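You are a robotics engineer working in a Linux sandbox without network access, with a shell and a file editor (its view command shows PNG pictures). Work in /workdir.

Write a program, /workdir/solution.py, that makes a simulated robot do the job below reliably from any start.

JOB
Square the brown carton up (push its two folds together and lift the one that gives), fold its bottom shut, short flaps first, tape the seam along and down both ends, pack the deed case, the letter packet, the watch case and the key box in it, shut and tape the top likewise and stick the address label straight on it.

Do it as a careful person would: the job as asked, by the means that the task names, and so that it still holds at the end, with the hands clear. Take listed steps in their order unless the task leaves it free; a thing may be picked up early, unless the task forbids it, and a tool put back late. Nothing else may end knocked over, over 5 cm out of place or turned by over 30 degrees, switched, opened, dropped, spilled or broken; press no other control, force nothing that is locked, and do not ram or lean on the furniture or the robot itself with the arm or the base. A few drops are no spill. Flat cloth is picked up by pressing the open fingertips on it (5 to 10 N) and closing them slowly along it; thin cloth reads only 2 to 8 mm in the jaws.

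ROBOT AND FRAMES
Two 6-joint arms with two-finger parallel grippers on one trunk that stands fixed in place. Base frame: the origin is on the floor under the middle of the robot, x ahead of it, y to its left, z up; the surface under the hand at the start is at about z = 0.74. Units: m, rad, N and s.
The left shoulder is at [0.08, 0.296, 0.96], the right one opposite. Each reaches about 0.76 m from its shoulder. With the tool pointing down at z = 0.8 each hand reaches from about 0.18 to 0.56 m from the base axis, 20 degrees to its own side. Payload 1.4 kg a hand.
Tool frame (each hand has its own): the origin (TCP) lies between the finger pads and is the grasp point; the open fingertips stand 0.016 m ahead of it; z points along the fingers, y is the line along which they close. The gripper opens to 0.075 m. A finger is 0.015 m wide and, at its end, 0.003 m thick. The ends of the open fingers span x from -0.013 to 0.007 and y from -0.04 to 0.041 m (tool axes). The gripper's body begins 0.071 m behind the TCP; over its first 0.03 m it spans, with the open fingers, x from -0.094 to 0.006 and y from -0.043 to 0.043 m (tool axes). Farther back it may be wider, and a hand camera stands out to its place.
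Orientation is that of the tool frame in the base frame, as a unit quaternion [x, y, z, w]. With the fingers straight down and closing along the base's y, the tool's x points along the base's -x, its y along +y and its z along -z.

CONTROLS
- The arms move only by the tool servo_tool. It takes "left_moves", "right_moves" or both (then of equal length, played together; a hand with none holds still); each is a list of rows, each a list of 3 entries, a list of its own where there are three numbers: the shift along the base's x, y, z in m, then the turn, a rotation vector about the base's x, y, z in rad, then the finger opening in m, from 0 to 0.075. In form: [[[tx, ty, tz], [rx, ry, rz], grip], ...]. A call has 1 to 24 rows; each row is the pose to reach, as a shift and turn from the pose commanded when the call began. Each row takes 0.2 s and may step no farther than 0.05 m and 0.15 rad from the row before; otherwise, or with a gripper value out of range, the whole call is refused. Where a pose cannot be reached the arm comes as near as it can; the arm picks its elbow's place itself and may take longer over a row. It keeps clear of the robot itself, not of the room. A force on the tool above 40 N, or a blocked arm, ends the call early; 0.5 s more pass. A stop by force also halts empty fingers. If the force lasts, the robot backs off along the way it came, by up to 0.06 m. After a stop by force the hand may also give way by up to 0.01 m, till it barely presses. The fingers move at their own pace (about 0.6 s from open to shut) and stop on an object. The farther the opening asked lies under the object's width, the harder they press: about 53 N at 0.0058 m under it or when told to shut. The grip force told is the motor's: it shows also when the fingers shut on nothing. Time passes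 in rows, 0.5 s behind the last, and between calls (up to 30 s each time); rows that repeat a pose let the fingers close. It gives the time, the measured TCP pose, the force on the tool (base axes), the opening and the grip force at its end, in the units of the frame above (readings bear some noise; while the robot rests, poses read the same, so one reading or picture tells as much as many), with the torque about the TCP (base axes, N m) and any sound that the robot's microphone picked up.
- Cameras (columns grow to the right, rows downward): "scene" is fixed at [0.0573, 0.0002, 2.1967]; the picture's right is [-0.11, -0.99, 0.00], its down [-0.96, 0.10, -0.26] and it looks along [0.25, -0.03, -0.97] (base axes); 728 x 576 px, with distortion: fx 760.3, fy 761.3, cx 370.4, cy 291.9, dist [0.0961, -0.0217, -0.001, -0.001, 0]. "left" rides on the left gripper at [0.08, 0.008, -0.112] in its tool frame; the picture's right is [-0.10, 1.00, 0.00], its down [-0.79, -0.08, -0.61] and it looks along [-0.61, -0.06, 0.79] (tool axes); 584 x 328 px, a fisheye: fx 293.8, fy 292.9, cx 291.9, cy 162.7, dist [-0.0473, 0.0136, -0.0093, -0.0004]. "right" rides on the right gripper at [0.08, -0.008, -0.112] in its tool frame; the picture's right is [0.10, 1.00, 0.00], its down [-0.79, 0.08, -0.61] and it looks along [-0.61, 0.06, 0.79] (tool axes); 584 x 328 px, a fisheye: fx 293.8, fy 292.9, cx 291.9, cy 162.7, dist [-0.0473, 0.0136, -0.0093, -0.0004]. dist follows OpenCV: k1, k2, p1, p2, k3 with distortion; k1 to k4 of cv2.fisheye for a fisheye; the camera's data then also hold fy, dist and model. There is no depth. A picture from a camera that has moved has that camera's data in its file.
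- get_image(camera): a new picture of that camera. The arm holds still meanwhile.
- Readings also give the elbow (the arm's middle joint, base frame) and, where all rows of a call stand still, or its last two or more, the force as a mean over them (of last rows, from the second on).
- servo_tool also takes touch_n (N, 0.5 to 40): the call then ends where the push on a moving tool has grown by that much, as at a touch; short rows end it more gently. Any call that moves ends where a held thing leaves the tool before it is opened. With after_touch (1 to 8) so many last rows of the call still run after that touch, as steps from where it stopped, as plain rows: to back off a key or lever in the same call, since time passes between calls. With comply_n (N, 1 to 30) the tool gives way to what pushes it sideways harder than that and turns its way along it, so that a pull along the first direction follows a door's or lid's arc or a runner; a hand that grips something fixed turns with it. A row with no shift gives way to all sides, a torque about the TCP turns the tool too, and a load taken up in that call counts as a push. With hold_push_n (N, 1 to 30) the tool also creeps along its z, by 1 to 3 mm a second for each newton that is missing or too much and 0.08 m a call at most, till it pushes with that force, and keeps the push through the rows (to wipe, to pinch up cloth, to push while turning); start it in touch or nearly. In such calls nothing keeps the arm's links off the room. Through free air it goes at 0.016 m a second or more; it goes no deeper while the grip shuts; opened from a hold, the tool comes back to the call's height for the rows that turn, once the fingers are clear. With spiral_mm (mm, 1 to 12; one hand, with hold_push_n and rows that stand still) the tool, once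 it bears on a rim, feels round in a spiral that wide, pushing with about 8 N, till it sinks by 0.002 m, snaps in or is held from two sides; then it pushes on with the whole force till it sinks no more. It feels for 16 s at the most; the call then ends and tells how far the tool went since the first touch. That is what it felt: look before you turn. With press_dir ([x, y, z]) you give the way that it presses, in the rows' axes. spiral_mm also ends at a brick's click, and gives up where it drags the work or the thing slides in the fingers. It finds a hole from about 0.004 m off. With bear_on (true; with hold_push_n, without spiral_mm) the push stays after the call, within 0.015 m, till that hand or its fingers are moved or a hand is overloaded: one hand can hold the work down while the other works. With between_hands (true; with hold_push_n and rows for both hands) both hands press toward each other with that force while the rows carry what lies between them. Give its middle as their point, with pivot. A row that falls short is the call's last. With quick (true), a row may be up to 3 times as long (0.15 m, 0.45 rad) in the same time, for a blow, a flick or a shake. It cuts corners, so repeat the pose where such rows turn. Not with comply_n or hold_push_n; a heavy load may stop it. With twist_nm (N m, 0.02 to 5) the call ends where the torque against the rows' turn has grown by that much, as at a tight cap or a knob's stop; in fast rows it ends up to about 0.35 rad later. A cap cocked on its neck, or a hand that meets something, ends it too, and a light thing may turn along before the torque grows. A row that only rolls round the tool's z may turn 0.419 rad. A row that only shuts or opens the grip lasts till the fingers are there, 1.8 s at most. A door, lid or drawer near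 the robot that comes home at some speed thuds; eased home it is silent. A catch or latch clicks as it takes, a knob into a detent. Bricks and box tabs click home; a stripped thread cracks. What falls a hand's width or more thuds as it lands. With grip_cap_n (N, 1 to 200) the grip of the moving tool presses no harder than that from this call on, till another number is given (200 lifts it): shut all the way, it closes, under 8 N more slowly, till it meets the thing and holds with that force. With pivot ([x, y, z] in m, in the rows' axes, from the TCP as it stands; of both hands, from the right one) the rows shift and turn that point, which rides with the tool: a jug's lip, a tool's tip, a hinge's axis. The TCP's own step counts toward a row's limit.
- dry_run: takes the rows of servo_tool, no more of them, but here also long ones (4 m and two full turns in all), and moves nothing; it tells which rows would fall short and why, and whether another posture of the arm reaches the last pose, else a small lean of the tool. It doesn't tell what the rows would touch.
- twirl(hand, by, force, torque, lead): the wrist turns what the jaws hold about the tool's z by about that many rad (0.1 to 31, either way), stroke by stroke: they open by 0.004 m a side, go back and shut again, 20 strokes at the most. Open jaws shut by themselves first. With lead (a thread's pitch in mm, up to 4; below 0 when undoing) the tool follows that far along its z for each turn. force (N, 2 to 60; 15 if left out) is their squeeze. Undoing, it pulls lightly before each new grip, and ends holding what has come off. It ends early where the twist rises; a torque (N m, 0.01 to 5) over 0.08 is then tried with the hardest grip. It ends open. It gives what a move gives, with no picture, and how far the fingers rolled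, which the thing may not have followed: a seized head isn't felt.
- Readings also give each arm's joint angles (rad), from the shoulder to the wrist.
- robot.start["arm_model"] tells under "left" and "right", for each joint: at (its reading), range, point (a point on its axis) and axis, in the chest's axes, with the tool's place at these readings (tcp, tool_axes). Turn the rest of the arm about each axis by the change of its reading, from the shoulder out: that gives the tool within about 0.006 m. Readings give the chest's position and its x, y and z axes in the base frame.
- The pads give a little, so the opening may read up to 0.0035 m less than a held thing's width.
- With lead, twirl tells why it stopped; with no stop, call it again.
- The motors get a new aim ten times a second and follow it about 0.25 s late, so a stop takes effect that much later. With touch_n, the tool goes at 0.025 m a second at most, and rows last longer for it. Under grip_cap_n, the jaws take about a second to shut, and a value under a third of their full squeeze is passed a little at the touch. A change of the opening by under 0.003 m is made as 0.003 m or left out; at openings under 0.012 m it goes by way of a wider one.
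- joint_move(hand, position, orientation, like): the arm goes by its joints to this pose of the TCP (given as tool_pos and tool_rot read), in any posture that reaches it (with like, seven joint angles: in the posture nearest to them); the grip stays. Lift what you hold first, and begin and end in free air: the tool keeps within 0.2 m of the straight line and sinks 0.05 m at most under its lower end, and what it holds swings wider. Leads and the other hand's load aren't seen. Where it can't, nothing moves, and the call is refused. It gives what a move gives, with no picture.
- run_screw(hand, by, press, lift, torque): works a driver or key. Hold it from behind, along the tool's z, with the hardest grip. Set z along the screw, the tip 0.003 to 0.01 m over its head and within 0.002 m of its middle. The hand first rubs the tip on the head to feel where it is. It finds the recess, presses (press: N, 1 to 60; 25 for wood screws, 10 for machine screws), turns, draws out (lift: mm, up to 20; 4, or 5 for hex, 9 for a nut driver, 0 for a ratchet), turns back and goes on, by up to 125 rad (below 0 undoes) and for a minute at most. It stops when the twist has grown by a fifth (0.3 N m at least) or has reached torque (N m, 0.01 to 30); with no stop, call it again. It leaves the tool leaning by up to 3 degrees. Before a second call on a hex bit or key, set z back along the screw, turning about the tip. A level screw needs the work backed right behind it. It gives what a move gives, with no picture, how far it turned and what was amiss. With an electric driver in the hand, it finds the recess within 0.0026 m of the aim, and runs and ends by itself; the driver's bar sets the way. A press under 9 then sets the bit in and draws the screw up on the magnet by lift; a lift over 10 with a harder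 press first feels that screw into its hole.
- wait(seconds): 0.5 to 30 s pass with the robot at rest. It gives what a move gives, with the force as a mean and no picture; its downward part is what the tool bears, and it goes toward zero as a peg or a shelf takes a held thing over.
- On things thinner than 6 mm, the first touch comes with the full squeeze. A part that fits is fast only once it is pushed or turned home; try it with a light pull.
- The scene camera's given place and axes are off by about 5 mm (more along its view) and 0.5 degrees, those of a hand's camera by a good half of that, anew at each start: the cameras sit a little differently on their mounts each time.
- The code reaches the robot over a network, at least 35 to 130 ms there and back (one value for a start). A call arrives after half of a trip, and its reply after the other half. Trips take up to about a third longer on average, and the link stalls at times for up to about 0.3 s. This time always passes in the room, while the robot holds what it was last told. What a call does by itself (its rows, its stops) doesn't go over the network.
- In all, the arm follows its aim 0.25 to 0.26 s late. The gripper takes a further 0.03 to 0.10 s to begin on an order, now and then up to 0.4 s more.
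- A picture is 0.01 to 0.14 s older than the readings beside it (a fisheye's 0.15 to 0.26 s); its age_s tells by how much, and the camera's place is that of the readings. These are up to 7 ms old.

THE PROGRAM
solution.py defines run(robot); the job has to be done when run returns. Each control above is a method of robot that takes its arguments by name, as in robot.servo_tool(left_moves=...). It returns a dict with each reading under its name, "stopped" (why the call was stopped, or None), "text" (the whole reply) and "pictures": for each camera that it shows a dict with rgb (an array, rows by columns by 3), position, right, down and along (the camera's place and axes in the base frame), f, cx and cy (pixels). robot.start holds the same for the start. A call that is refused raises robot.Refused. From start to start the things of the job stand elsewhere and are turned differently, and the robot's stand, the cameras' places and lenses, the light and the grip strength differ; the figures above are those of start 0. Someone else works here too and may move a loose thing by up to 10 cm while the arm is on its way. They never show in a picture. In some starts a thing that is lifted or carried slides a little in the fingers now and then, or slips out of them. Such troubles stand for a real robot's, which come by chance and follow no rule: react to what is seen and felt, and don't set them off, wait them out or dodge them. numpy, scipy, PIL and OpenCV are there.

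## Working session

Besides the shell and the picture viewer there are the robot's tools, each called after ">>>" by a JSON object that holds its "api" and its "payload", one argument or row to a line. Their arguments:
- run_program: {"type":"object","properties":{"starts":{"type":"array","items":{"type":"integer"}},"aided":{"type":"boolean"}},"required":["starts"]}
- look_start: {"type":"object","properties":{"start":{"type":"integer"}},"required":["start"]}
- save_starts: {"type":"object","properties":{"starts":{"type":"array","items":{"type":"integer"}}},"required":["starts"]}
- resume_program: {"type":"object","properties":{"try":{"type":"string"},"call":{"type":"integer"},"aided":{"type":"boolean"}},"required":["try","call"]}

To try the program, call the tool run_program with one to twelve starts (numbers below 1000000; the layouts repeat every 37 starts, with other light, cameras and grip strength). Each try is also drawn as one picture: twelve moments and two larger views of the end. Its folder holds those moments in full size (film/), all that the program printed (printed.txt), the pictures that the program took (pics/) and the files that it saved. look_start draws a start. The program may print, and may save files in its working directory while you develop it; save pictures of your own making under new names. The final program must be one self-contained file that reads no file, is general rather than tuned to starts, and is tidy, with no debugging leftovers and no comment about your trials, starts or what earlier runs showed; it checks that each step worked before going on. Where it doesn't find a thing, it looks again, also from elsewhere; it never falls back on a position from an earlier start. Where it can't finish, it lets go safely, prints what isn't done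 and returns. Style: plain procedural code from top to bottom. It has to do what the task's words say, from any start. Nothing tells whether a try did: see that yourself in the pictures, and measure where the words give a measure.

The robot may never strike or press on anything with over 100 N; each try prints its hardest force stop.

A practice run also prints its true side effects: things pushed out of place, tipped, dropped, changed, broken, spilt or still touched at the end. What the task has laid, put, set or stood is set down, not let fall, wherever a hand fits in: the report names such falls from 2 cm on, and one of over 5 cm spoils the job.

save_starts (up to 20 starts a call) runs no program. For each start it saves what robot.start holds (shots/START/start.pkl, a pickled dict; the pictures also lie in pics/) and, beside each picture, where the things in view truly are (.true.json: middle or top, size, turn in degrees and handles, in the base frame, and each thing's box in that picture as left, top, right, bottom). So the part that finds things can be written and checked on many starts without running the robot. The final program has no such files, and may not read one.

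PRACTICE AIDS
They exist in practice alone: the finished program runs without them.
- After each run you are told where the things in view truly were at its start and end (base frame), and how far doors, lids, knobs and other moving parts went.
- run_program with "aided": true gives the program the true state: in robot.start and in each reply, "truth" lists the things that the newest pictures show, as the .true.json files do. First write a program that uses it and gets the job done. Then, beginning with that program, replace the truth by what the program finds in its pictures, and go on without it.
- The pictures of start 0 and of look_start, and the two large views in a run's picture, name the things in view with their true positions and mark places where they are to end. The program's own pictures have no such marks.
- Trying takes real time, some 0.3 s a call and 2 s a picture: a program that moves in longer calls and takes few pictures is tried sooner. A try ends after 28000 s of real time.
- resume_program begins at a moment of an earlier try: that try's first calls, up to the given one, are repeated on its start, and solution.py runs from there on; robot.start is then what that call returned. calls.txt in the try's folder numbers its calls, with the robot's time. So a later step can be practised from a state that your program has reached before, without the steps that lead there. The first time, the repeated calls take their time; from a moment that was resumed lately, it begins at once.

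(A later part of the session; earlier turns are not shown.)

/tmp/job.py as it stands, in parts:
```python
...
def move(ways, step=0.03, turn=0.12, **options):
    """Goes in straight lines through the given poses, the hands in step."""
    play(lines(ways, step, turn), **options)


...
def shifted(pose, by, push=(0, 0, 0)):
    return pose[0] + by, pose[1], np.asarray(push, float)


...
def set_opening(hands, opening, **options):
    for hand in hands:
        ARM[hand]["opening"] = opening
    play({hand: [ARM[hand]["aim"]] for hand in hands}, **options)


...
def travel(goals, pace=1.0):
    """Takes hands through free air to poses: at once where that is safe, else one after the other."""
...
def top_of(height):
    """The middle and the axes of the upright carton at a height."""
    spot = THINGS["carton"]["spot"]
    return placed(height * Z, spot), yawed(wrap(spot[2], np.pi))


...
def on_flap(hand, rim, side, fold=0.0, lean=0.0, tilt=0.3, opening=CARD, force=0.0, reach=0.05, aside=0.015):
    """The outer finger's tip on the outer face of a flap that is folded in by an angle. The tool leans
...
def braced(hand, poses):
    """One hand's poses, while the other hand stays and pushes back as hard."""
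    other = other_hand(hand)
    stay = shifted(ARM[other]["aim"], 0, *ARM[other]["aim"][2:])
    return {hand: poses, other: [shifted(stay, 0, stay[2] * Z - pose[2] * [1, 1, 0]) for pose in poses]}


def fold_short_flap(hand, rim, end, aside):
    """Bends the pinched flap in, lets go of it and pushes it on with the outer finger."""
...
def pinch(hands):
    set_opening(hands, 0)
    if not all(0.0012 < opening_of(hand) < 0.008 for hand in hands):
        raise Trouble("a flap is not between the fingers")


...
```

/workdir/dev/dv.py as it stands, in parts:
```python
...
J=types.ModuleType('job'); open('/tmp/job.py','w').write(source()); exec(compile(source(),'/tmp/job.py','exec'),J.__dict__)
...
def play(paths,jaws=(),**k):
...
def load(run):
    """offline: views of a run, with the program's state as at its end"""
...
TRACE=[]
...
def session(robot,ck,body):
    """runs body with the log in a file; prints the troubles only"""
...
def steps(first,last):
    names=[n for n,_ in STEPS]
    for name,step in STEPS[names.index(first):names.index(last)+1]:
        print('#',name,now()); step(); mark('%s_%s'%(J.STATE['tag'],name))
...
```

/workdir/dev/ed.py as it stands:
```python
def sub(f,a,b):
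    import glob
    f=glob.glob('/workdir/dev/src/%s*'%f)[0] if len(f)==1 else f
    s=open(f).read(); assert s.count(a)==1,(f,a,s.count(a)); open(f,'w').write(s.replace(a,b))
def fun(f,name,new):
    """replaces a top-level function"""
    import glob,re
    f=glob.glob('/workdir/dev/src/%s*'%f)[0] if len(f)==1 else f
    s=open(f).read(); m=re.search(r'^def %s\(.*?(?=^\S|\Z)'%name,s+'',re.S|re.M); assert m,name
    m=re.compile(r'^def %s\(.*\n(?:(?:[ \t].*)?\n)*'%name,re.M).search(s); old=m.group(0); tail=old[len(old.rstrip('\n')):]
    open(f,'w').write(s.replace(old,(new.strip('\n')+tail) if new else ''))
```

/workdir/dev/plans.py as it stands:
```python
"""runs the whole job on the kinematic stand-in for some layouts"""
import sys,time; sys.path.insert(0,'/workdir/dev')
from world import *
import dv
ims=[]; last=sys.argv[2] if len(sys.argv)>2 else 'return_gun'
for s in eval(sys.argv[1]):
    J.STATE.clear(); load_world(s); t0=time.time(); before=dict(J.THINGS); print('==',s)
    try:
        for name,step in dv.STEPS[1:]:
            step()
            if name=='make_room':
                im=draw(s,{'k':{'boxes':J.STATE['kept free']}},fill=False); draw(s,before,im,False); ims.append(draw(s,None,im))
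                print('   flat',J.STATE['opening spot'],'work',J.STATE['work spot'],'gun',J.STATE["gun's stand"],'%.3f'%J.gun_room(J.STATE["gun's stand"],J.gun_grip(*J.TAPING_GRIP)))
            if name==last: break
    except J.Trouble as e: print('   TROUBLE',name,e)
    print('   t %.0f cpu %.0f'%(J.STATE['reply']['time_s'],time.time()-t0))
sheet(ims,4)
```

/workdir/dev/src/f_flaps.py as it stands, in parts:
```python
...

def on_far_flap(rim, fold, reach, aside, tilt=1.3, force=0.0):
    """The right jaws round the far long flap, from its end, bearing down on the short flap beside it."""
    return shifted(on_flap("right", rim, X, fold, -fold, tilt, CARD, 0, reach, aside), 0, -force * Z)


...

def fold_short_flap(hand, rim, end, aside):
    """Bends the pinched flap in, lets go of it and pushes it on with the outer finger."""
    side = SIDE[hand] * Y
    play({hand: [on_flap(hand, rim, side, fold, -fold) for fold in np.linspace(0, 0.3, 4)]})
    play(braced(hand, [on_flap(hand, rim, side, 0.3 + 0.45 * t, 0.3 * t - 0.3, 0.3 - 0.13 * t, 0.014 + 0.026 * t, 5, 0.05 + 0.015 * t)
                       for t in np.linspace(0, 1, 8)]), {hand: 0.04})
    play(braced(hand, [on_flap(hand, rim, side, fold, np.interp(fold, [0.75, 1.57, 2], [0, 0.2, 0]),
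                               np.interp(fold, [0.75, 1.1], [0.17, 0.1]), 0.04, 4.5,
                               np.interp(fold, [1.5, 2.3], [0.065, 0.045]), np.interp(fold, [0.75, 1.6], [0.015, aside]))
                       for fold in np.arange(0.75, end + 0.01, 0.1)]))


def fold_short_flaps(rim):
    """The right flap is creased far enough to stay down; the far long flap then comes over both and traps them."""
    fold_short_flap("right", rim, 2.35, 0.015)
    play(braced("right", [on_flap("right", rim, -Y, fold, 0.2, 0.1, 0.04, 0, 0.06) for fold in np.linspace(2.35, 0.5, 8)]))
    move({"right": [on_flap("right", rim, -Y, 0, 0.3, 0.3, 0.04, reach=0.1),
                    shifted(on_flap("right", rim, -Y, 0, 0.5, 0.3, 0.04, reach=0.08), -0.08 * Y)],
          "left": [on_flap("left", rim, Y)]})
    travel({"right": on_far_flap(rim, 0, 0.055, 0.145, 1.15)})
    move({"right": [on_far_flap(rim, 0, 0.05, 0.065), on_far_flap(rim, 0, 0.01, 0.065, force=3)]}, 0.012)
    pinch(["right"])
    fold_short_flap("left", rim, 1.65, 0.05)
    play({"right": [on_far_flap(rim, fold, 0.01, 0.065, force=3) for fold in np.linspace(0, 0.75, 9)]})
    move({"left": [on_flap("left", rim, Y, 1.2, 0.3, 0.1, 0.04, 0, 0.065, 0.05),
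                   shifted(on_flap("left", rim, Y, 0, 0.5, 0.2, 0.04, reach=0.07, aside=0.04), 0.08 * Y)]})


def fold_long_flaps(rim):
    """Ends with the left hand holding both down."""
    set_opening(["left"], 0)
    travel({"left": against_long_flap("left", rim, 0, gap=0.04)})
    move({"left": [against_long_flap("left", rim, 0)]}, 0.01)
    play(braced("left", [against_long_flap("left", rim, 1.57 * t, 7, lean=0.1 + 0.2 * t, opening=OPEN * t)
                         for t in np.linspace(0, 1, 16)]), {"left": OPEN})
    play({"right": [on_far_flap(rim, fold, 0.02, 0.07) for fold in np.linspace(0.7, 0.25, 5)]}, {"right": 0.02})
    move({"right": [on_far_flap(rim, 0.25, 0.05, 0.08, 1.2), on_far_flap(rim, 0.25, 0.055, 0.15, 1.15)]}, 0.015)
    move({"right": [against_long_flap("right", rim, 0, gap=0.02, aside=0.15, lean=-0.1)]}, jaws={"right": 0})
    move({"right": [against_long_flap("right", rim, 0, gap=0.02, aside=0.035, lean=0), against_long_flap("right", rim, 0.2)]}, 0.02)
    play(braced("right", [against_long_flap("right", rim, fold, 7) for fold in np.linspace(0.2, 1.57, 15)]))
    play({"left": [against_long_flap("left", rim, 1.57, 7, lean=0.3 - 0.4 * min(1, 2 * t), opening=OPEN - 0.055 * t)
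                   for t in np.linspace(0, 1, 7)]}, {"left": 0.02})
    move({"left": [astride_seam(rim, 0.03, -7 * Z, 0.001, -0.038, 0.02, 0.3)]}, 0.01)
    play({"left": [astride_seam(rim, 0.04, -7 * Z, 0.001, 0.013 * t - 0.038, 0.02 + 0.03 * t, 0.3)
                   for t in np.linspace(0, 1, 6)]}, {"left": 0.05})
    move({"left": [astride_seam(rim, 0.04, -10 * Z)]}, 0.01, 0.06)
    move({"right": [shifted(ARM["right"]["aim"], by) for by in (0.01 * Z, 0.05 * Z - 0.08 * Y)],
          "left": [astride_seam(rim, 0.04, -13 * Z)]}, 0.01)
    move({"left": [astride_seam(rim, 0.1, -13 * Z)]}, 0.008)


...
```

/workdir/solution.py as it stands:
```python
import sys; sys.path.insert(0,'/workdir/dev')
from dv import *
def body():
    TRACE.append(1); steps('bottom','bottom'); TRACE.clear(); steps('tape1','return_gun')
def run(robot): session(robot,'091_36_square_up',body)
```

```bash
cd /workdir && cat dev/src/h_goods.py dev/src/i_label.py; ls runs/093_start36 runs/093_start36/film runs/093_start36/pics; cat dev/sheet.py
```

```text
# ---------------------------------------------------------------- handling the goods

# Where the goods go: how far from the seam, how high over the table, and how far from its middle each is gripped.
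BERTHS = {"deed case": (0.036, 0.008, 0.015), "letter packet": (-0.03, 0.008, 0),
          "watch case": (-0.03, 0.032, 0), "key box": (0.036, 0.044, 0)}


def on_good(name, spot, grip, above=0.0, roll=0.0):
    """The tool's pose on one of the goods; grip is (turned about, tilt along it, shift along it)."""
    axes = yawed(spot[2] + grip[0])
    point = placed((GOODS[name][0][2] - 0.017 + above) * Z, spot) + axes @ X * grip[2]
    return tip_pose(point, axes @ rot([roll, 0, 0]) @ rot([0, -grip[1], 0]) @ DOWN)


def balls_of(name, spot):
    """Centres and radii of balls that fill a loose thing at a spot."""
    if name == "gun":
        return placed(GUN_BALLS[:, :3], spot), GUN_BALLS[:, 3]
    length, width, height = GOODS[name][0]
    points = [(x * (length - height), y * (width - height), height / 2) for x in np.linspace(-0.5, 0.5, 4) for y in (-0.5, 0.5)]
    return placed(np.array(points), spot), np.full(8, height / 2)


def carry_good(hand, name, grip):
    """Tells the arm what it holds."""
    pose, (centres, radii) = on_good(name, np.zeros(3), grip), balls_of(name, np.zeros(3))
    ARM[hand]["held balls"] = np.column_stack([(centres - pose[0]) @ pose[1], radii])
    ARM[hand]["good"] = name, THINGS.pop(name)["spot"], grip


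def packing_poses(hand, name, carton, grip, across, floor):
    """From over the open carton down to a good's place in it."""
    s, turn = SIDE[hand], wrap(carton[2], np.pi)

    def at(x, above, lean):
        place = placed(np.array([x, -s * (0.15 * grip[1] - 0.003 - grip[2]), 0]), [*carton[:2], turn])
        return on_good(name, [*place[:2], turn - s * np.pi / 2 - grip[0]], grip, above, s * lean)

    lean = 0.12 * np.sign(across)
    return [at(0, 0.205, 0.3), at(across / 3, 0.13, 0.1), at(across, floor + 0.04, lean), at(across, floor + 0.003, lean)]


def picking_poses(name, spot, grip):
    """From where the hand's camera sees one of the goods whole, down to the grip."""
    place, axes, _ = pose = on_good(name, spot, grip)
    return [shifted(pose, axes @ [0.04, 0, -0.08] + 0.03 * Z), shifted(pose, 0.06 * Z), pose]


def take_good(hand, name, grip):
    width = GOODS[name][0][1]
    park([other_hand(hand)])
    set_opening([hand], OPEN)
    travel({hand: picking_poses(name, spot_of(name), grip)[0]})
    expect(hand, name)
    poses = picking_poses(name, spot_of(name), grip)
    move({hand: poses[1:]}, 0.02)
    set_opening([hand], 0, grip_cap_n=20)
    if abs(opening_of(hand) - width) > 0.005:
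        raise Trouble("the %s is not between the fingers" % name)
    carry_good(hand, name, grip)
    move({hand: poses[1:2]}, 0.02)


def put_good(hand, name, poses):
    """Takes one of the goods down through some poses, lets go and comes back up."""
    move({hand: poses[:-1]}, 0.015)
    move({hand: poses[-1:]}, 0.008)
    set_opening([hand], GOODS[name][0][1] + 0.01, grip_cap_n=200)
    carry_nothing(hand)
    move({hand: poses[::-1]}, 0.015)


def put_on_table(hand, name, spot, grip):
    poses = [on_good(name, spot, grip, above) for above in (0.06, 0.02, 0.001)]
    travel({hand: poses[0]}, 0.7)
    put_good(hand, name, poses)
    note(name, spot, standing(GOODS[name][0]))


def lay_goods_down():
    """Puts goods that are in the hands back where they were taken from."""
    for hand in HANDS:
        if ARM[hand]["good"]:
            put_on_table(hand, *ARM[hand]["good"])


def picking_room(name, spot, hand, grip):
    return room(hand, picking_poses(name, spot, grip), OPEN, [name])


def packing_choice(name, spot):
    """The room, the hand and the grip of the best way from a spot into the carton."""
    across, floor, shift = BERTHS[name]
    choices = [(hand, (turn, 0.2, shift)) for hand in HANDS for turn in (0, np.pi)]
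    return max((min(picking_room(name, spot, hand, grip),
                    room(hand, packing_poses(hand, name, STATE["work spot"], grip, across, floor), 0.06, THINGS)), hand, grip)
               for hand, grip in choices)


def clearance(name, spot, boxes):
    return min(box_gap(*balls_of(name, spot), box) for box in boxes)


def boxes_but(*names):
    return [box for name, thing in THINGS.items() if name not in names for box in thing["boxes"]]


def free_spots(name):
    """Spots, nearest first, where one of the goods would be out of the way and in reach for packing."""
    start, boxes = spot_of(name), boxes_but(name) + STATE["kept free"]
    spots = np.array(list(itertools.product(np.arange(0.24, 0.58, 0.025), np.arange(-0.75, 0.76, 0.025),
                                            start[2] + np.arange(-4, 5) * np.pi / 8)))
    for spot in sorted(spots[within_table(spots) > 0.04], key=lambda spot: apart(spot, start)):
        if (within_table(balls_of(name, spot)[0]).min() > 0.015 and clearance(name, spot, boxes) > 0.03
                and packing_choice(name, spot)[0] > 0.018):
            yield spot


def put_aside(name):
    """Carries one of the goods to a free spot, or draws it there if it cannot be gripped. Tells whether there was a way."""
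    lay_goods_down()
    locate(name)
    start, size = spot_of(name), GOODS[name][0]
    grips = itertools.product((0, np.pi), (0.2, 0.45, 0.7), (0, 0.025 - 0.4 * size[0]))
    choices = [(hand, grip) for grip in grips for hand in HANDS if picking_room(name, start, hand, grip) > 0.008]
    for end in free_spots(name):
        for hand, grip in sorted(choices, key=lambda choice: -min(0.02, picking_room(name, start, *choice))):
            if picking_room(name, end, hand, grip) > 0.012:
                take_good(hand, name, grip)
                put_on_table(hand, name, end, grip)
                return True
    for end in free_spots(name):
        if min(clearance(name, spot, boxes_but(name)) for spot in np.linspace(start, end, 8)[1:]) > 0.008:
            for hand, tilt in itertools.product(HANDS, (0.2, 0.5, 0.8)):
                way = dragging(hand, start, end, size[2] * Z, tilt)
                if SIDE[hand] * (start[1] + end[1]) > -0.2 and room(hand, way, 0.03, [name]) > 0.008:
                    park([other_hand(hand)])
                    drag({hand: way})
                    note(name, end, standing(size))
                    return True
    return False


def in_carton(name):
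    """Whether one of the goods shows through the carton's opening."""
    return share_of(look("scene"), GOODS[name][1], *top_of(ONE_END_SHUT), (0.075, 0.115)) > 0.004


def pack_one(name):
    lay_goods_down()
    if name not in THINGS:
        park()
        if in_carton(name):
            return
    locate(name)
    if packing_choice(name, spot_of(name))[0] < 0.008 and put_aside(name):
        locate(name)
    freedom, hand, grip = packing_choice(name, spot_of(name))
    if freedom < 0:
        raise Trouble("there is no room to take the %s" % name)
    take_good(hand, name, grip)
    locate_carton(tube(ONE_END_SHUT))
    poses = packing_poses(hand, name, spot_of("carton"), grip, *BERTHS[name][:2])
    travel({hand: poses[0]}, 0.7)
    expect_carton()
    put_good(hand, name, poses)


def pack():
    for name in BERTHS:
        persist(pack_one, name, tries=6)


# ---------------------------------------------------------------- the label

def on_label(spot, height, grip, back=0.0, dip=0.0):
    """The tool's pose round the label's free end; grip is (swung to the side, tilted down, side of the camera)."""
    swing, tilt, side = grip
    axes = yawed(spot[2] + swing) @ rot([0, tilt + dip, 0]) @ axes_from(X, side * Y)
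    point = placed(np.array([0.016 - LABEL[0] / 2, -0.022 * np.sin(swing), height]), spot)
    return tip_pose(point - back * axes[:, 2], axes)


def label_spot(carton):
    """Where the label belongs: lengthwise on the far long flap."""
    turn = wrap(carton[2], np.pi)
    return np.array([*placed(0.036 * X, [*carton[:2], turn])[:2], turn - np.pi / 2])


def label_poses(grip, carton):
    """The left hand's poses at the feeder and over the carton."""
    feeder, height = spot_of("feeder"), FEEDER[2] + 0.004
    taking = [on_label(feeder, height + up, grip, back, dip)
              for up, back, dip in ((0, 0.05, 0), (0, 0, 0), (0.008, 0, 0), (0.03, 0, -0.1), (0.06, 0, -0.2), (0.12, 0, -0.25))]
    laying = [on_label(label_spot(carton), BOTH_ENDS_SHUT + up, grip, 0, -0.05) for up in (0.08, 0.008, 0.013)]
    return taking, laying


def pressing(along, force=0.0, above=0.0):
    """The right fingertips side by side on the label."""
    middle, axes = top_of(BOTH_ENDS_SHUT)
    return tip_pose(middle + axes @ [0.036, along, above + 0.002], axes @ axes_from(0.6 * Y - 0.8 * Z, -Y), -force * Z)


def label_choice():
    """The left hand's grip on the label, and the carton's spot, that leave most room."""
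    def score(choice):
        taking, laying = label_poses(*choice)
        return min(0.02, room("left", taking + laying, 0.03, ["feeder", "carton"])) - 0.005 * choice[1][2]

    grips = [(swing, tilt, side) for tilt in (0.4, 0.5) for swing in (0, 0.4, -0.4) for side in (-1, 1)]
    return max(itertools.product(grips, [STATE["work spot"] + turn * Z for turn in (0, 0.7)]), key=score)


def label_in_hand():
    pause()
    view, tool = look("left"), true_pose("left")
    return mask_of(view, "white")[near(view, view["rays"], tool[0] + tool[1] @ [0, 0, 0.05], 0.03)].mean() > 0.03


def take_label(grip):
    locate("feeder")
    eyes = [placed(np.array([back, 0, 0.22]), spot_of("feeder")) for back in (-0.17, -0.22, -0.27, -0.12)]
    set_opening(["left"], OPEN)
    if look_from("left", eyes, placed(FEEDER * Z - 0.02 * X, spot_of("feeder"))):
        expect("left", "feeder")
    taking, laying = label_poses(grip, spot_of("carton"))
    set_opening(["left"], 0.03)
    travel({"left": taking[0]})
    move({"left": taking[1:2]}, 0.01)
    set_opening(["left"], 0)
    move({"left": taking[2:]}, 0.005)
    travel({"left": laying[0]}, 0.6)
    if not label_in_hand():
        raise Trouble("the label is not between the fingers")


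def stick_label():
    grip, stand = label_choice()
    persist(turn_to, stand + round(spot_of("carton")[2] / np.pi) * np.pi * Z, BOTH_ENDS_SHUT)
    persist(take_label, grip)
    locate_carton(tube(BOTH_ENDS_SHUT), free=["right"])
    _, laying = label_poses(grip, spot_of("carton"))
    set_opening(["right"], 0.045)
    travel({"right": pressing(-0.1, 0, 0.06)})
    move({"left": laying[:2]}, 0.005)
    move({"right": [pressing(-0.03, 0, 0.01)]}, 0.015)
    move({"right": [pressing(-0.03), pressing(-0.03, 6)]}, 0.004)
    move({"left": laying[2:]}, 0.002, jaws={"left": 0.01})
    back = -unit(laying[2][1] @ Z * [1, 1, 0])
    move({"left": [shifted(laying[2], 0.03 * back)]}, 0.004)
    move({"left": [shifted(laying[2], 0.06 * back + 0.06 * Z)]})
    park(["left"])
    move({"right": [pressing(0.05, 4), pressing(0.05, 0, 0.006)]}, 0.008)
    move({"right": [pressing(along, force, above) for along in np.linspace(0.048, -0.048, 6)
                    for force, above in ((0, 0.006), (0, 0), (6, 0), (12, 0), (12, 0), (0, 0), (0, 0.006))]}, 0.01)
    move({"right": [pressing(-0.1, 0, 0.08)]})
    park()
    locate_carton(tube(BOTH_ENDS_SHUT))
    middle, axes = top_of(BOTH_ENDS_SHUT)
    if share_of(look("scene"), "white", middle + 0.036 * axes @ X, axes, (0.025, 0.04)) < 0.6:
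        raise Trouble("the label does not lie on the carton")
runs/093_start36:
calls.txt
film
film.png
log.txt
pics
printed.txt
solution.py
views.pkl

runs/093_start36/film:
00_196s.png
01_199s.png
02_206s.png
03_208s.png
04_210s.png
05_214s.png
06_218s.png
07_219s.png
08_222s.png
09_224s.png
10_227s.png
11_227s.png

runs/093_start36/pics:
169_scene.json
169_scene.png
171_scene.json
171_scene.png
173_scene.json
173_scene.png
175_scene.json
175_scene.png
177_scene.json
177_scene.png
179_scene.json
179_scene.png
181_scene.json
181_scene.png
183_scene.json
183_scene.png
185_scene.json
185_scene.png
187_scene.json
187_scene.png
189_scene.json
189_scene.png
191_scene.json
191_scene.png
192_scene.json
192_scene.png
import sys,glob,os
from PIL import Image, ImageDraw
# usage: sheet.py run pattern cols scale [crop l,t,r,b] [indices]
def last(): return sorted(glob.glob('/workdir/runs/*'),key=os.path.getmtime)[-1]
a=sys.argv[1:]
run=last() if a[0]=='last' else glob.glob('/workdir/runs/%s*'%a[0])[0]
fs=[]
for pat in a[1].split(','): fs+=glob.glob(run+'/'+(pat if '/' in pat else 'pics/*'+pat)+'*.png')
fs=sorted(set(fs),key=lambda f:(int(os.path.basename(f).split('_')[0]) if os.path.basename(f)[0].isdigit() else 0,f))
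fs=[f for f in fs if not os.path.basename(f).startswith('000_')]
cols=int(a[2]);sc=float(a[3])
crop=tuple(map(int,a[4].split(','))) if len(a)>4 and a[4]!='-' else None
if len(a)>5: fs=eval('fs[%s]'%a[5]) if ':' in a[5] else [fs[int(i)] for i in a[5].split(',')]
ims=[]
for f in fs:
    im=Image.open(f).convert('RGB')
    if crop and (im.size[0]>600 or 'scene' not in a[1]): im=im.crop(crop)
    im=im.resize((int(im.size[0]*sc),int(im.size[1]*sc)),Image.LANCZOS)
    ImageDraw.Draw(im).text((3,3),os.path.basename(f)[:-4],fill=(255,255,0)); ims.append(im)
w=max(i.size[0] for i in ims);h=max(i.size[1] for i in ims)
W=Image.new('RGB',(w*min(cols,len(ims)),h*-(-len(ims)//cols)))
for i,im in enumerate(ims): W.paste(im,((i%cols)*w,(i//cols)*h))
W.save('/workdir/v/a.png'); print(run,len(ims),W.size)
```

```bash
cd /workdir && python -c "
import sys;sys.path.insert(0,'dev')
from ed import *
sub('a','for hand in HANDS if reply[\"stopped\"] else short:','for hand in rows if reply[\"stopped\"] else short:')
" && python -c "
from PIL import Image
print(Image.open('/workdir/runs/093_start36/film/09_224s.png').size)" && python dev/sheet.py 093 film/ 2 0.9 - 6,7,8,9
```

```text
(640, 400)
/workdir/runs/093_start36 4 (1152, 720)
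```

View /workdir/v/a.png

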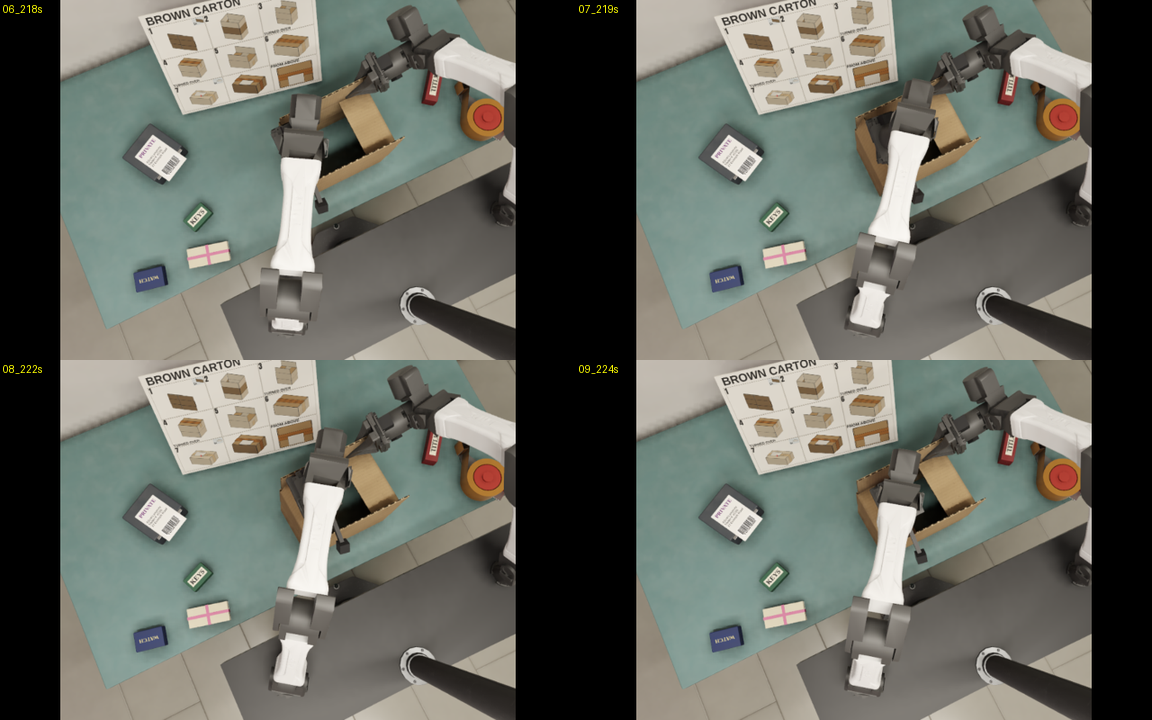

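```bash
cd /workdir && python - <<'E'
import sys;sys.path.insert(0,'dev')
from dv import *
V,_=load('093_start36')
for t in V[2]['truth']:
    if 'carton' in t['name']: print({k:v for k,v in t.items() if k!='box'})
E
ls dev; ls dev/*.md *.md 2>/dev/null
```

```text
{'name': 'brown carton', 'centre': [0.321, 0.001, 0.871], 'size': [0.24, 0.101, 0.004], 'yaw': -87.0, 'tilt': 90, 'foot_top_z': [0.821, 0.922]}
{'name': 'brown carton inside', 'top': [0.403, 0.005, 0.916], 'size': [0.228, 0.148], 'yaw': -87.0}
{'name': 'brown carton left bottom flap', 'centre': [0.398, 0.126, 0.959], 'handles': [[0.423, 0.127, 0.991]], 'moves': 'turns', 'axis': [1.0, 0.05, 0.0], 'pivot': [0.398, 0.128, 0.918], 'now': 2.0, 'shut_open': [90.0, 0.0]}
{'name': 'brown carton right bottom flap', 'centre': [0.407, -0.087, 0.89], 'handles': [[0.38, -0.065, 0.868]], 'moves': 'turns', 'axis': [-1.0, -0.05, 0.0], 'pivot': [0.408, -0.116, 0.918], 'now': 134.1, 'shut_open': [90.0, 0.0]}
{'name': 'brown carton right wall', 'centre': [0.408, -0.116, 0.872], 'moves': 'turns', 'axis': [0.0, 0.0, 1.0], 'pivot': [0.328, -0.118, 0.871], 'now': 90.6, 'shut_open': [90.0, 0.0]}
{'name': 'brown carton front bottom flap', 'centre': [0.321, 0.001, 0.963], 'handles': [[0.32, 0.04, 0.995]], 'moves': 'turns', 'axis': [-0.04, 1.0, 0.0], 'pivot': [0.321, 0.001, 0.922], 'now': 0.2, 'shut_open': [90.0, 0.0]}
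{'name': 'brown carton left wall', 'centre': [0.398, 0.128, 0.872], 'moves': 'turns', 'axis': [0.0, 0.0, 1.0], 'pivot': [0.478, 0.13, 0.872], 'now': 90.6, 'shut_open': [90.0, 0.0]}
{'name': 'brown carton back wall', 'centre': [0.485, 0.011, 0.872], 'moves': 'turns', 'axis': [0.0, 0.0, 1.0], 'pivot': [0.488, -0.109, 0.872], 'now': 89.4, 'shut_open': [90.0, 0.0]}
{'name': 'brown carton right top flap', 'centre': [0.408, -0.115, 0.784], 'handles': [[0.408, -0.115, 0.752]], 'moves': 'turns', 'axis': [1.0, 0.05, 0.0], 'pivot': [0.408, -0.116, 0.825], 'now': 0.7, 'shut_open': [90.0, 0.0]}
{'name': 'brown carton back bottom flap', 'centre': [0.484, 0.011, 0.963], 'handles': [[0.485, -0.028, 0.995]], 'moves': 'turns', 'axis': [0.04, -1.0, 0.0], 'pivot': [0.485, 0.011, 0.922], 'now': 1.1, 'shut_open': [90.0, 0.0]}
{'name': 'brown carton front top flap', 'centre': [0.322, 0.002, 0.78], 'handles': [[0.323, 0.002, 0.748]], 'moves': 'turns', 'axis': [0.04, -1.0, 0.0], 'pivot': [0.321, 0.001, 0.821], 'now': 1.6, 'shut_open': [90.0, 0.0]}
__pycache__
aim.py
body.py
calfit.py
calglob.py
calglob2.py
cam.py
ck
ck.py
dv.py
ed.py
fake.py
gunik.py
kin.py
layouts.py
lib.py
margins.py
orient.py
plan.py
plans.py
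reach.py
seq_clamp.py
sheet.py
show.py
src
t1.py
t2.py
t3.py
t4.py
t5.py
t6.py
w.sh
whole.py
world.py
worlds.pkl
```

```bash
cd /workdir && python dev/sheet.py 093 scene 2 3 250,190,500,390 7,9,10,11
```

```text
/workdir/runs/093_start36 4 (1500, 1200)
```

View /workdir/v/a.png

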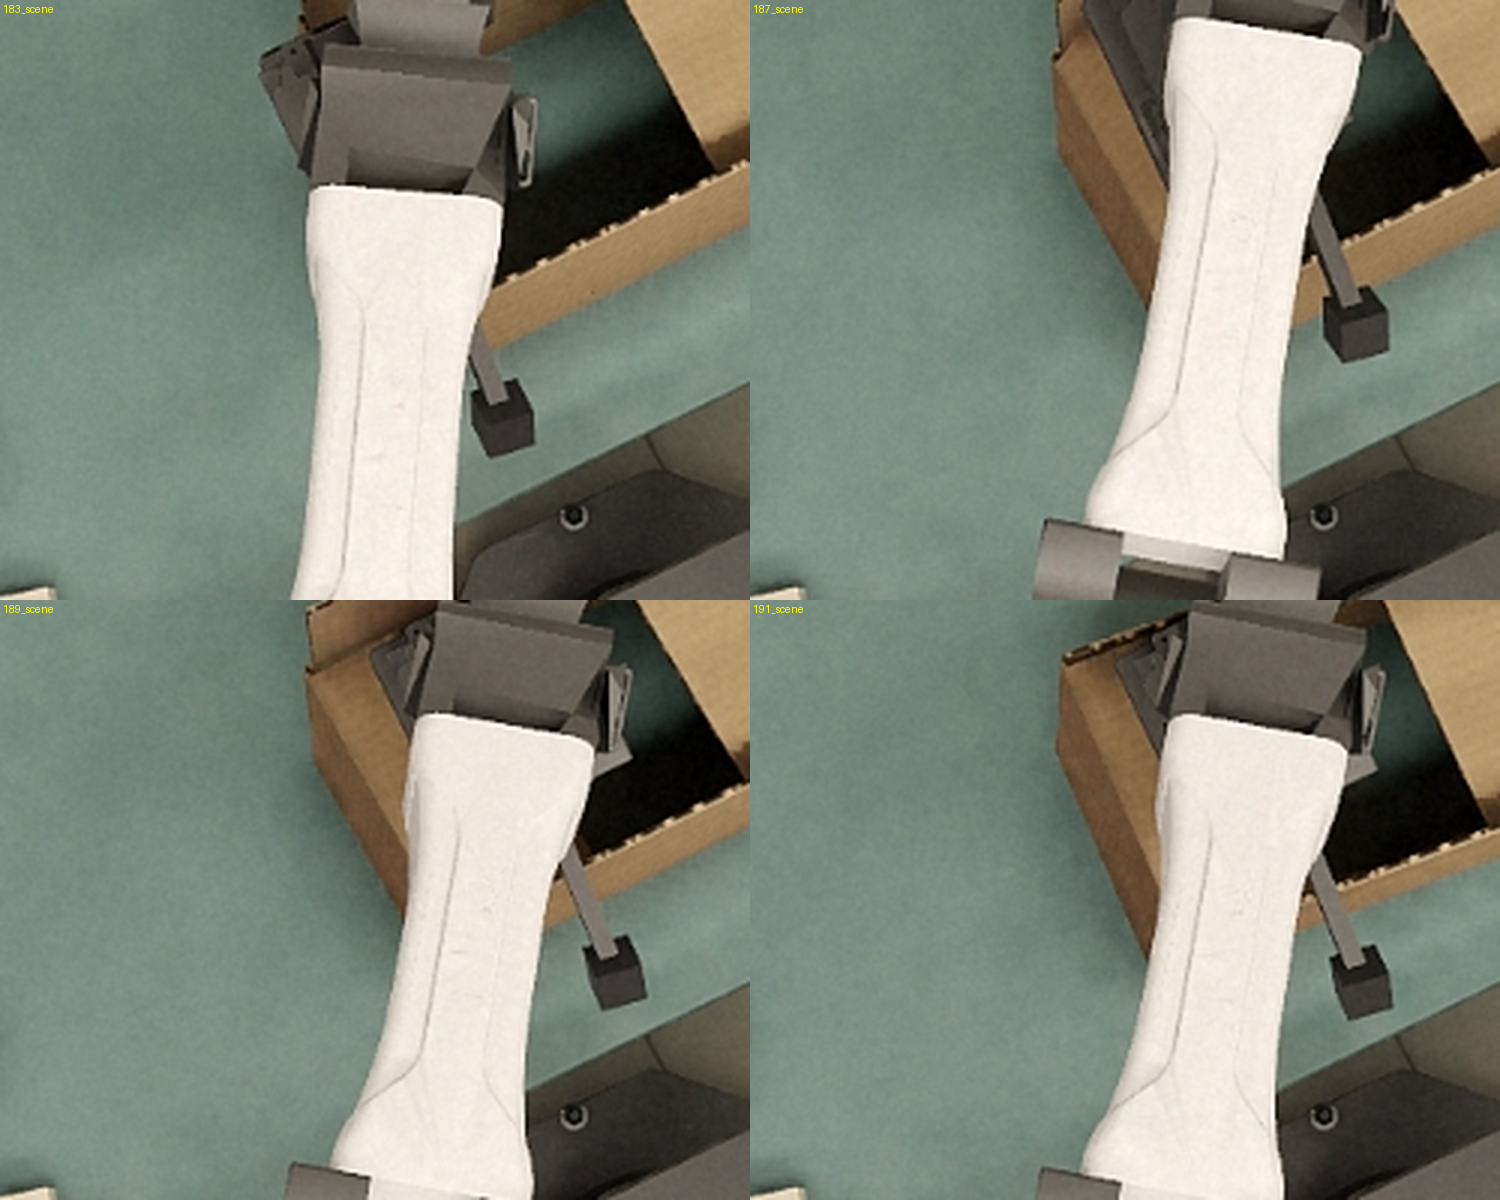

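```bash
cd /workdir && cat > solution.py <<'E'
import sys; sys.path.insert(0,'/workdir/dev')
from dv import *
def body():
    rim=J.top_of(J.ONE_END_SHUT-J.CARD/2)
    J.fold_short_flap(R,rim,2.35,.015); TRACE.append(1)
    for f in (2.45,2.55,2.65,2.75):
        J.play(J.braced(R,[J.on_flap(R,rim,-Y,f,-.1,.1,.04,5,.045)]*2))
    J.play(J.braced(R,[J.on_flap(R,rim,-Y,f,0,.1,.04,0,.05) for f in np.linspace(2.6,.5,8)]))
def run(robot):
    session(robot,'091_36_square_up',body); print(open('log.txt').read())
E
```

```text
(no output)
```

>>> {"api": "resume_program", "payload": {
  "try": "091_start36",
  "call": 139,
  "aided": true
}}

```text
start 36: the program ran to its end; ended at 213 s after 13 calls; force stops 0; side effects: cp carton left bottom is still touched; picture: runs/094_start36/film.png
truly, at the start (base frame, m): deed case middle [0.474, -0.37, 0.758], turned -39.0 degrees; brown carton inside top [0.39, 0.174, 0.823], turned -100.0 degrees; letter packet middle [0.293, 0.429, 0.752], turned -104.0 degrees; watch case middle [0.303, 0.592, 0.756], turned 78.0 degrees; key box middle [0.4, 0.414, 0.753], turned -67.0 degrees; address label middle [0.579, 0.429, 0.815], turned -61.0 degrees; brown carton back bottom flap middle [0.315, 0.026, 0.751], turned to 0.0 degrees (shut 90.0, open 0.0); brown carton right bottom flap middle [0.312, -0.015, 0.745], turned to -0.0 degrees (shut 90.0, open 0.0); brown carton back wall middle [0.405, 0.009, 0.751], turned to 178.0 degrees (shut 90.0, open 0.0); brown carton front bottom flap middle [0.344, 0.183, 0.742], turned to 0.0 degrees (shut 90.0, open 0.0); brown carton left bottom flap middle [0.355, 0.222, 0.748], turned to 0.0 degrees (shut 90.0, open 0.0); brown carton back top flap middle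 [0.495, -0.007, 0.751], turned to 0.0 degrees (shut 90.0, open 0.0); brown carton left wall middle [0.441, 0.206, 0.748], turned to 2.0 degrees (shut 90.0, open 0.0); brown carton front top flap middle [0.524, 0.15, 0.742], turned to 0.0 degrees (shut 90.0, open 0.0); brown carton left top flap middle [0.527, 0.19, 0.748], turned to 0.0 degrees (shut 90.0, open 0.0); red tape gun middle [0.508, -0.207, 0.769], turned -5.0 degrees
truly, at the end (base frame, m): brown carton middle [0.329, -0.006, 0.872], turned -84.0 degrees; deed case middle [0.474, -0.37, 0.758], turned -39.0 degrees; brown carton inside top [0.411, 0.003, 0.916], turned -84.0 degrees; letter packet middle [0.293, 0.429, 0.752], turned -104.0 degrees; watch case middle [0.303, 0.592, 0.756], turned 78.0 degrees; key box middle [0.4, 0.414, 0.753], turned -67.0 degrees; address label middle [0.579, 0.429, 0.815], turned -61.0 degrees; brown carton left bottom flap middle [0.398, 0.12, 0.959], turned to 0.4 degrees (shut 90.0, open 0.0); brown carton right bottom flap middle [0.421, -0.082, 0.913], turned to 97.0 degrees (shut 90.0, open 0.0); brown carton front bottom flap middle [0.33, -0.006, 0.963], turned to 0.2 degrees (shut 90.0, open 0.0); brown carton left wall middle [0.398, 0.12, 0.872], turned to 87.6 degrees (shut 90.0, open 0.0); brown carton right wall middle [0.424, -0.122, 0.872], turned to 87.6 degrees (shut 90.0, open 0.0); brown carton back bottom flap middle [0.492, 0.005, 0.963], turned to 1.1 degrees (shut 90.0, open 0.0); brown carton back wall middle [0.493, 0.005, 0.872], turned to 92.4 degrees (shut 90.0, open 0.0); brown carton left top flap middle [0.398, 0.121, 0.784], turned to -1.2 degrees (shut 90.0, open 0.0); brown carton front top flap middle [0.33, -0.006, 0.78],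 turned to 1.3 degrees (shut 90.0, open 0.0)
truly, parts that move: brown carton back bottom flap turns from 90 (shut) to 0 (open) degrees: 0 at the start, 0 to 1.1 on the way, 1.1 at the end; brown carton right bottom flap turns from 90 (shut) to 0 (open) degrees: -0 at the start, -0 to 155 on the way, 97 at the end; brown carton back wall turns from 90 (shut) to 0 (open) degrees: 178 at the start, 87.8 to 178 on the way, 92.4 at the end; brown carton front bottom flap turns from 90 (shut) to 0 (open) degrees: 0 at the start, 0 to 0.2 on the way, 0.2 at the end; brown carton left bottom flap turns from 90 (shut) to 0 (open) degrees: 0 at the start, 0 to 4.9 on the way, 0.4 at the end; brown carton back top flap turns from 90 (shut) to 0 (open) degrees: 0 at the start, 0 to 0 on the way, 0 at the end; brown carton left wall turns from 90 (shut) to 0 (open) degrees: 2 at the start, 2 to 92.2 on the way, 87.6 at the end; brown carton front top flap turns from 90 (shut) to 0 (open) degrees: 0 at the start, 0 to 1.4 on the way, 1.3 at the end
# END t212

   > run:10 body:7 r[ 1 -3 -1] w0.040 l[-1  5  0] w0.003 t206 [0.2, -0.9, 2.8] [-0.5, 2.2, 1.3] a [91.5] l[0.399, 0.125, 0.871] r[0.409, -0.118, 0.871] lb 2 rb 136 bb 1 ft 1
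   > run:10 body:7 r[ 1 -5 -1] w0.040 l[-1  6  0] w0.003 t208 [-0.4, -2.6, 4.4] [2.2, 2.9, 2.0] a [91.5] l[0.399, 0.125, 0.871] r[0.409, -0.118, 0.871] lb 1 rb 143 bb 1 ft 1
   > run:10 body:7 r[ 1 -4 -1] w0.040 l[-1  6 -1] w0.003 t209 [0.3, -1.9, 2.6] [1.3, 3.0, 2.2] a [91.5] l[0.398, 0.125, 0.871] r[0.409, -0.118, 0.871] lb 1 rb 149 bb 1 ft 1
   > run:10 body:7 r[ 1 -5 -1] w0.040 l[-1  6 -1] w0.003 t210 [1.0, -2.5, 1.7] [1.9, 4.8, 0.5] a [91.6] l[0.398, 0.125, 0.871] r[0.408, -0.119, 0.871] lb 1 rb 155 bb 1 ft 1
   > run:10 body:8 r[1 0 0] w0.040 l[-2  0  0] w0.003 t212 [-0.3, 0.0, -0.2] [0.8, 0.0, 0.1] a [87.6] l[0.398, 0.12, 0.872] r[0.424, -0.122, 0.872] rb 97 bb 1 lt -1
# END t212
```

```bash
cd /workdir && python - <<'E'
import sys;sys.path.insert(0,'dev')
from ed import *
fun('f','on_far_flap','''
def on_far_flap(rim, fold, aside=0.08, tilt=1.3):
    """The right jaws round the far long flap, from its end."""
    return on_flap("right", rim, X, fold, -fold, tilt, aside=aside)
''')
fun('f','fold_short_flap','''
def fold_short_flap(hand, rim, end, aside):
    """Bends the flap in between the jaws, opens them and pushes it on with the outer finger."""
    side = SIDE[hand] * Y
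    move({hand: [on_flap(hand, rim, side, fold, -fold, aside=aside) for fold in np.linspace(0, 0.3, 4)]}, 0.015)
    play(braced(hand, [on_flap(hand, rim, side, 0.3 + 0.45 * t, 0.3 * t - 0.3, 0.3 - 0.13 * t, 0.014 + 0.026 * t, 5,
                               0.05 + 0.015 * t, aside) for t in np.linspace(0, 1, 8)]), {hand: 0.04})
    play(braced(hand, [on_flap(hand, rim, side, fold, np.interp(fold, [0.75, 1.57, 2, 2.4], [0, 0.2, 0, -0.1]),
                               np.interp(fold, [0.75, 1.1], [0.17, 0.1]), 0.04, 4.5,
                               np.interp(fold, [1.3, 2.3], [0.065, 0.045]), aside)
                       for fold in np.arange(0.75, end + 0.01, 0.1)]))
''')
fun('f','fold_short_flaps','''
def fold_short_flaps(rim):
    """The right flap is creased far enough to stay down; the left one is held till the far long flap traps it."""
    fold_short_flap("right", rim, 2.65, 0.015)
    play(braced("right", [on_flap("right", rim, -Y, fold, 0.25 - 0.14 * fold, 0.1, 0.04) for fold in np.linspace(2.6, 0.5, 8)]))
    move({"right": [on_flap("right", rim, -Y, 0, 0.3, 0.3, 0.04, reach=0.1),
                    shifted(on_flap("right", rim, -Y, 0, 0.5, 0.3, 0.04, reach=0.08), -0.08 * Y)],
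          "left": [on_flap("left", rim, Y)]})
    travel({"right": on_far_flap(rim, 0, 0.145, 1.15)})
    move({"right": [on_far_flap(rim, 0)]}, 0.012)
    pinch(["right"])
    set_opening(["left"], 0.014)
    fold_short_flap("left", rim, 1.65, 0.045)
    play({"right": [on_far_flap(rim, fold) for fold in np.linspace(0, 0.75, 9)]})
    move({"left": [on_flap("left", rim, Y, 1.2, 0.3, 0.1, 0.04, 0, 0.065, 0.045),
                   shifted(on_flap("left", rim, Y, 0, 0.5, 0.2, 0.04, reach=0.07, aside=0.04), 0.08 * Y)]})
    play({"right": [on_far_flap(rim, fold) for fold in np.linspace(0.8, 1.2, 5)]})
''')
sub('f','''    play({"right": [on_far_flap(rim, fold, 0.02, 0.07) for fold in np.linspace(0.7, 0.25, 5)]}, {"right": 0.02})
    move({"right": [on_far_flap(rim, 0.25, 0.05, 0.08, 1.2), on_far_flap(rim, 0.25, 0.055, 0.15, 1.15)]}, 0.015)
''','''    play({"right": [on_far_flap(rim, fold) for fold in np.linspace(1.1, 0.25, 8)]}, {"right": 0.02})
    move({"right": [on_far_flap(rim, 0.25, 0.15, 1.15)]}, 0.015)
''')
E
cat dev/margins.py | head -40; python dev/plans.py '[36]' bottom
```

```text
import sys; sys.path.insert(0,'/workdir/dev')
from world import *
import dv,collections
W=collections.OrderedDict(); col=[0]
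def play(paths,jaws=(),**k):
    for h,P in paths.items():
        for p in P:
            q=J.joints_for(h,p); m=np.minimum(q-J.JOINT_LOW,J.JOINT_HIGH-q) if q is not None else -np.ones(6)
            if h==L: w=W.setdefault((where().split()[-1],'plate*10'),{}); w[col[0]]=min(w.get(col[0],(9,0)),(10*J.gaps(h,p,opening=.05)[1],0))
            w=W.setdefault((where().split()[-1],h[0]),{}); w[col[0]]=min(w.get(col[0],(9,0)),(m.min(),m.argmin()+1))
        J.ARM[h]['aim']=P[-1]
    return True
J.play=play; J.travel=lambda g,pace=1:play({h:[p] for h,p in g.items()}); J.pinch=lambda h:0; J.locate_carton=lambda *a,**k:0
S=eval(sys.argv[1])
for i,c in enumerate(S):
    load_world(19); col[0]=i; J.note('carton',[*c,0],J.tube(.262)); J.shut(J.ONE_END_SHUT)
print(' '*28,*['%10s'%(c,) for c in S])
for k,w in W.items():
    if min(w.values())[0]<.12: print('%-28s'%' '.join(k),*['  %5.2f q%d  '%w[i] for i in range(len(S))])
== 36
   flat [0.431 0.1   0.   ] work [0.405 0.    0.   ] gun [ 0.27 -0.46  0.55] 0.035
   t 148 cpu 6
```

```bash
cd /workdir && python dev/margins.py '[(.405,0),(.385,-.03),(.43,0),(.415,.01)]'; cat > solution.py <<'E'
import sys; sys.path.insert(0,'/workdir/dev')
from dv import *
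def body():
    TRACE.append(1); steps('bottom','bottom'); TRACE.clear(); steps('tape1','return_gun')
def run(robot): session(robot,'091_36_square_up',body)
E
```

```text
                             (0.405, 0) (0.385, -0.03)  (0.43, 0) (0.415, 0.01)
fold_short_flap:1237 r          0.16 q4      0.24 q4      0.11 q4      0.11 q4  
fold_short_flap:1239 r          0.17 q4      0.24 q5      0.11 q4      0.13 q4  
```

>>> {"api": "resume_program", "payload": {
  "try": "091_start36",
  "call": 139,
  "aided": true
}}

```text
start 36: the program ran to its end; ended at 254 s after 49 calls; force stops 1, the hardest at 45 N; side effects: cp carton back bottom is still touched; cp carton front bottom is still touched; picture: runs/095_start36/film.png
truly, at the start (base frame, m): deed case middle [0.474, -0.37, 0.758], turned -39.0 degrees; brown carton inside top [0.39, 0.174, 0.823], turned -100.0 degrees; letter packet middle [0.293, 0.429, 0.752], turned -104.0 degrees; watch case middle [0.303, 0.592, 0.756], turned 78.0 degrees; key box middle [0.4, 0.414, 0.753], turned -67.0 degrees; address label middle [0.579, 0.429, 0.815], turned -61.0 degrees; brown carton back bottom flap middle [0.315, 0.026, 0.751], turned to 0.0 degrees (shut 90.0, open 0.0); brown carton right bottom flap middle [0.312, -0.015, 0.745], turned to -0.0 degrees (shut 90.0, open 0.0); brown carton back wall middle [0.405, 0.009, 0.751], turned to 178.0 degrees (shut 90.0, open 0.0); brown carton front bottom flap middle [0.344, 0.183, 0.742], turned to 0.0 degrees (shut 90.0, open 0.0); brown carton left bottom flap middle [0.355, 0.222, 0.748], turned to 0.0 degrees (shut 90.0, open 0.0); brown carton back top flap middle [0.495, -0.007, 0.751], turned to 0.0 degrees (shut 90.0,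 open 0.0); brown carton left wall middle [0.441, 0.206, 0.748], turned to 2.0 degrees (shut 90.0, open 0.0); brown carton front top flap middle [0.524, 0.15, 0.742], turned to 0.0 degrees (shut 90.0, open 0.0); brown carton left top flap middle [0.527, 0.19, 0.748], turned to 0.0 degrees (shut 90.0, open 0.0); red tape gun middle [0.508, -0.207, 0.769], turned -5.0 degrees
truly, at the end (base frame, m): brown carton middle [0.359, 0.091, 0.873], turned -98.0 degrees; deed case middle [0.474, -0.37, 0.758], turned -39.0 degrees; brown carton inside top [0.44, 0.08, 0.917], turned -98.0 degrees; letter packet middle [0.293, 0.429, 0.752], turned -104.0 degrees; watch case middle [0.303, 0.592, 0.756], turned 78.0 degrees; key box middle [0.4, 0.414, 0.753], turned -67.0 degrees; address label middle [0.579, 0.429, 0.815], turned -61.0 degrees; brown carton right bottom flap middle [0.43, -0.004, 0.923], turned to 84.0 degrees (shut 90.0, open 0.0); brown carton back bottom flap middle [0.514, 0.064, 0.964], turned to 9.1 degrees (shut 90.0, open 0.0); brown carton front bottom flap middle [0.36, 0.09, 0.964], turned to 2.0 degrees (shut 90.0, open 0.0); brown carton front top flap middle [0.363, 0.092, 0.781], turned to 5.7 degrees (shut 90.0, open 0.0); brown carton right wall middle [0.423, -0.043, 0.871], turned to 88.2 degrees (shut 90.0, open 0.0); brown carton back wall middle [0.52, 0.065, 0.873], turned to 91.8 degrees (shut 90.0, open 0.0); brown carton right top flap middle [0.424, -0.041, 0.784], turned to 0.6 degrees (shut 90.0, open 0.0); brown carton left bottom flap middle [0.45, 0.162, 0.939], turned to 63.1 degrees (shut 90.0, open 0.0); brown carton left wall middle [0.456, 0.199, 0.874], turned to 88.2 degrees (shut 90.0, open 0.0)
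truly, parts that move: brown carton back bottom flap turns from 90 (shut) to 0 (open) degrees: 0 at the start, -0.4 to 67.7 on the way, 9.1 at the end; brown carton right bottom flap turns from 90 (shut) to 0 (open) degrees: -0 at the start, -0 to 148.3 on the way, 84 at the end; brown carton back wall turns from 90 (shut) to 0 (open) degrees: 178 at the start, 87.2 to 178 on the way, 91.8 at the end; brown carton front bottom flap turns from 90 (shut) to 0 (open) degrees: 0 at the start, -2.4 to 5.3 on the way, 2 at the end; brown carton left bottom flap turns from 90 (shut) to 0 (open) degrees: 0 at the start, 0 to 97.3 on the way, 63.1 at the end; brown carton back top flap turns from 90 (shut) to 0 (open) degrees: 0 at the start, 0 to 0.8 on the way, 0.8 at the end; brown carton left wall turns from 90 (shut) to 0 (open) degrees: 2 at the start, 2 to 92.8 on the way, 88.2 at the end; brown carton front top flap turns from 90 (shut) to 0 (open) degrees: 0 at the start, -9.4 to 8.4 on the way, 5.7 at the end
FAILED t254 Trouble('stopped in row 16 (right hand): the force on the tool passed its limit at 45 N (the readings are from after the stop); the commanded pose i
```

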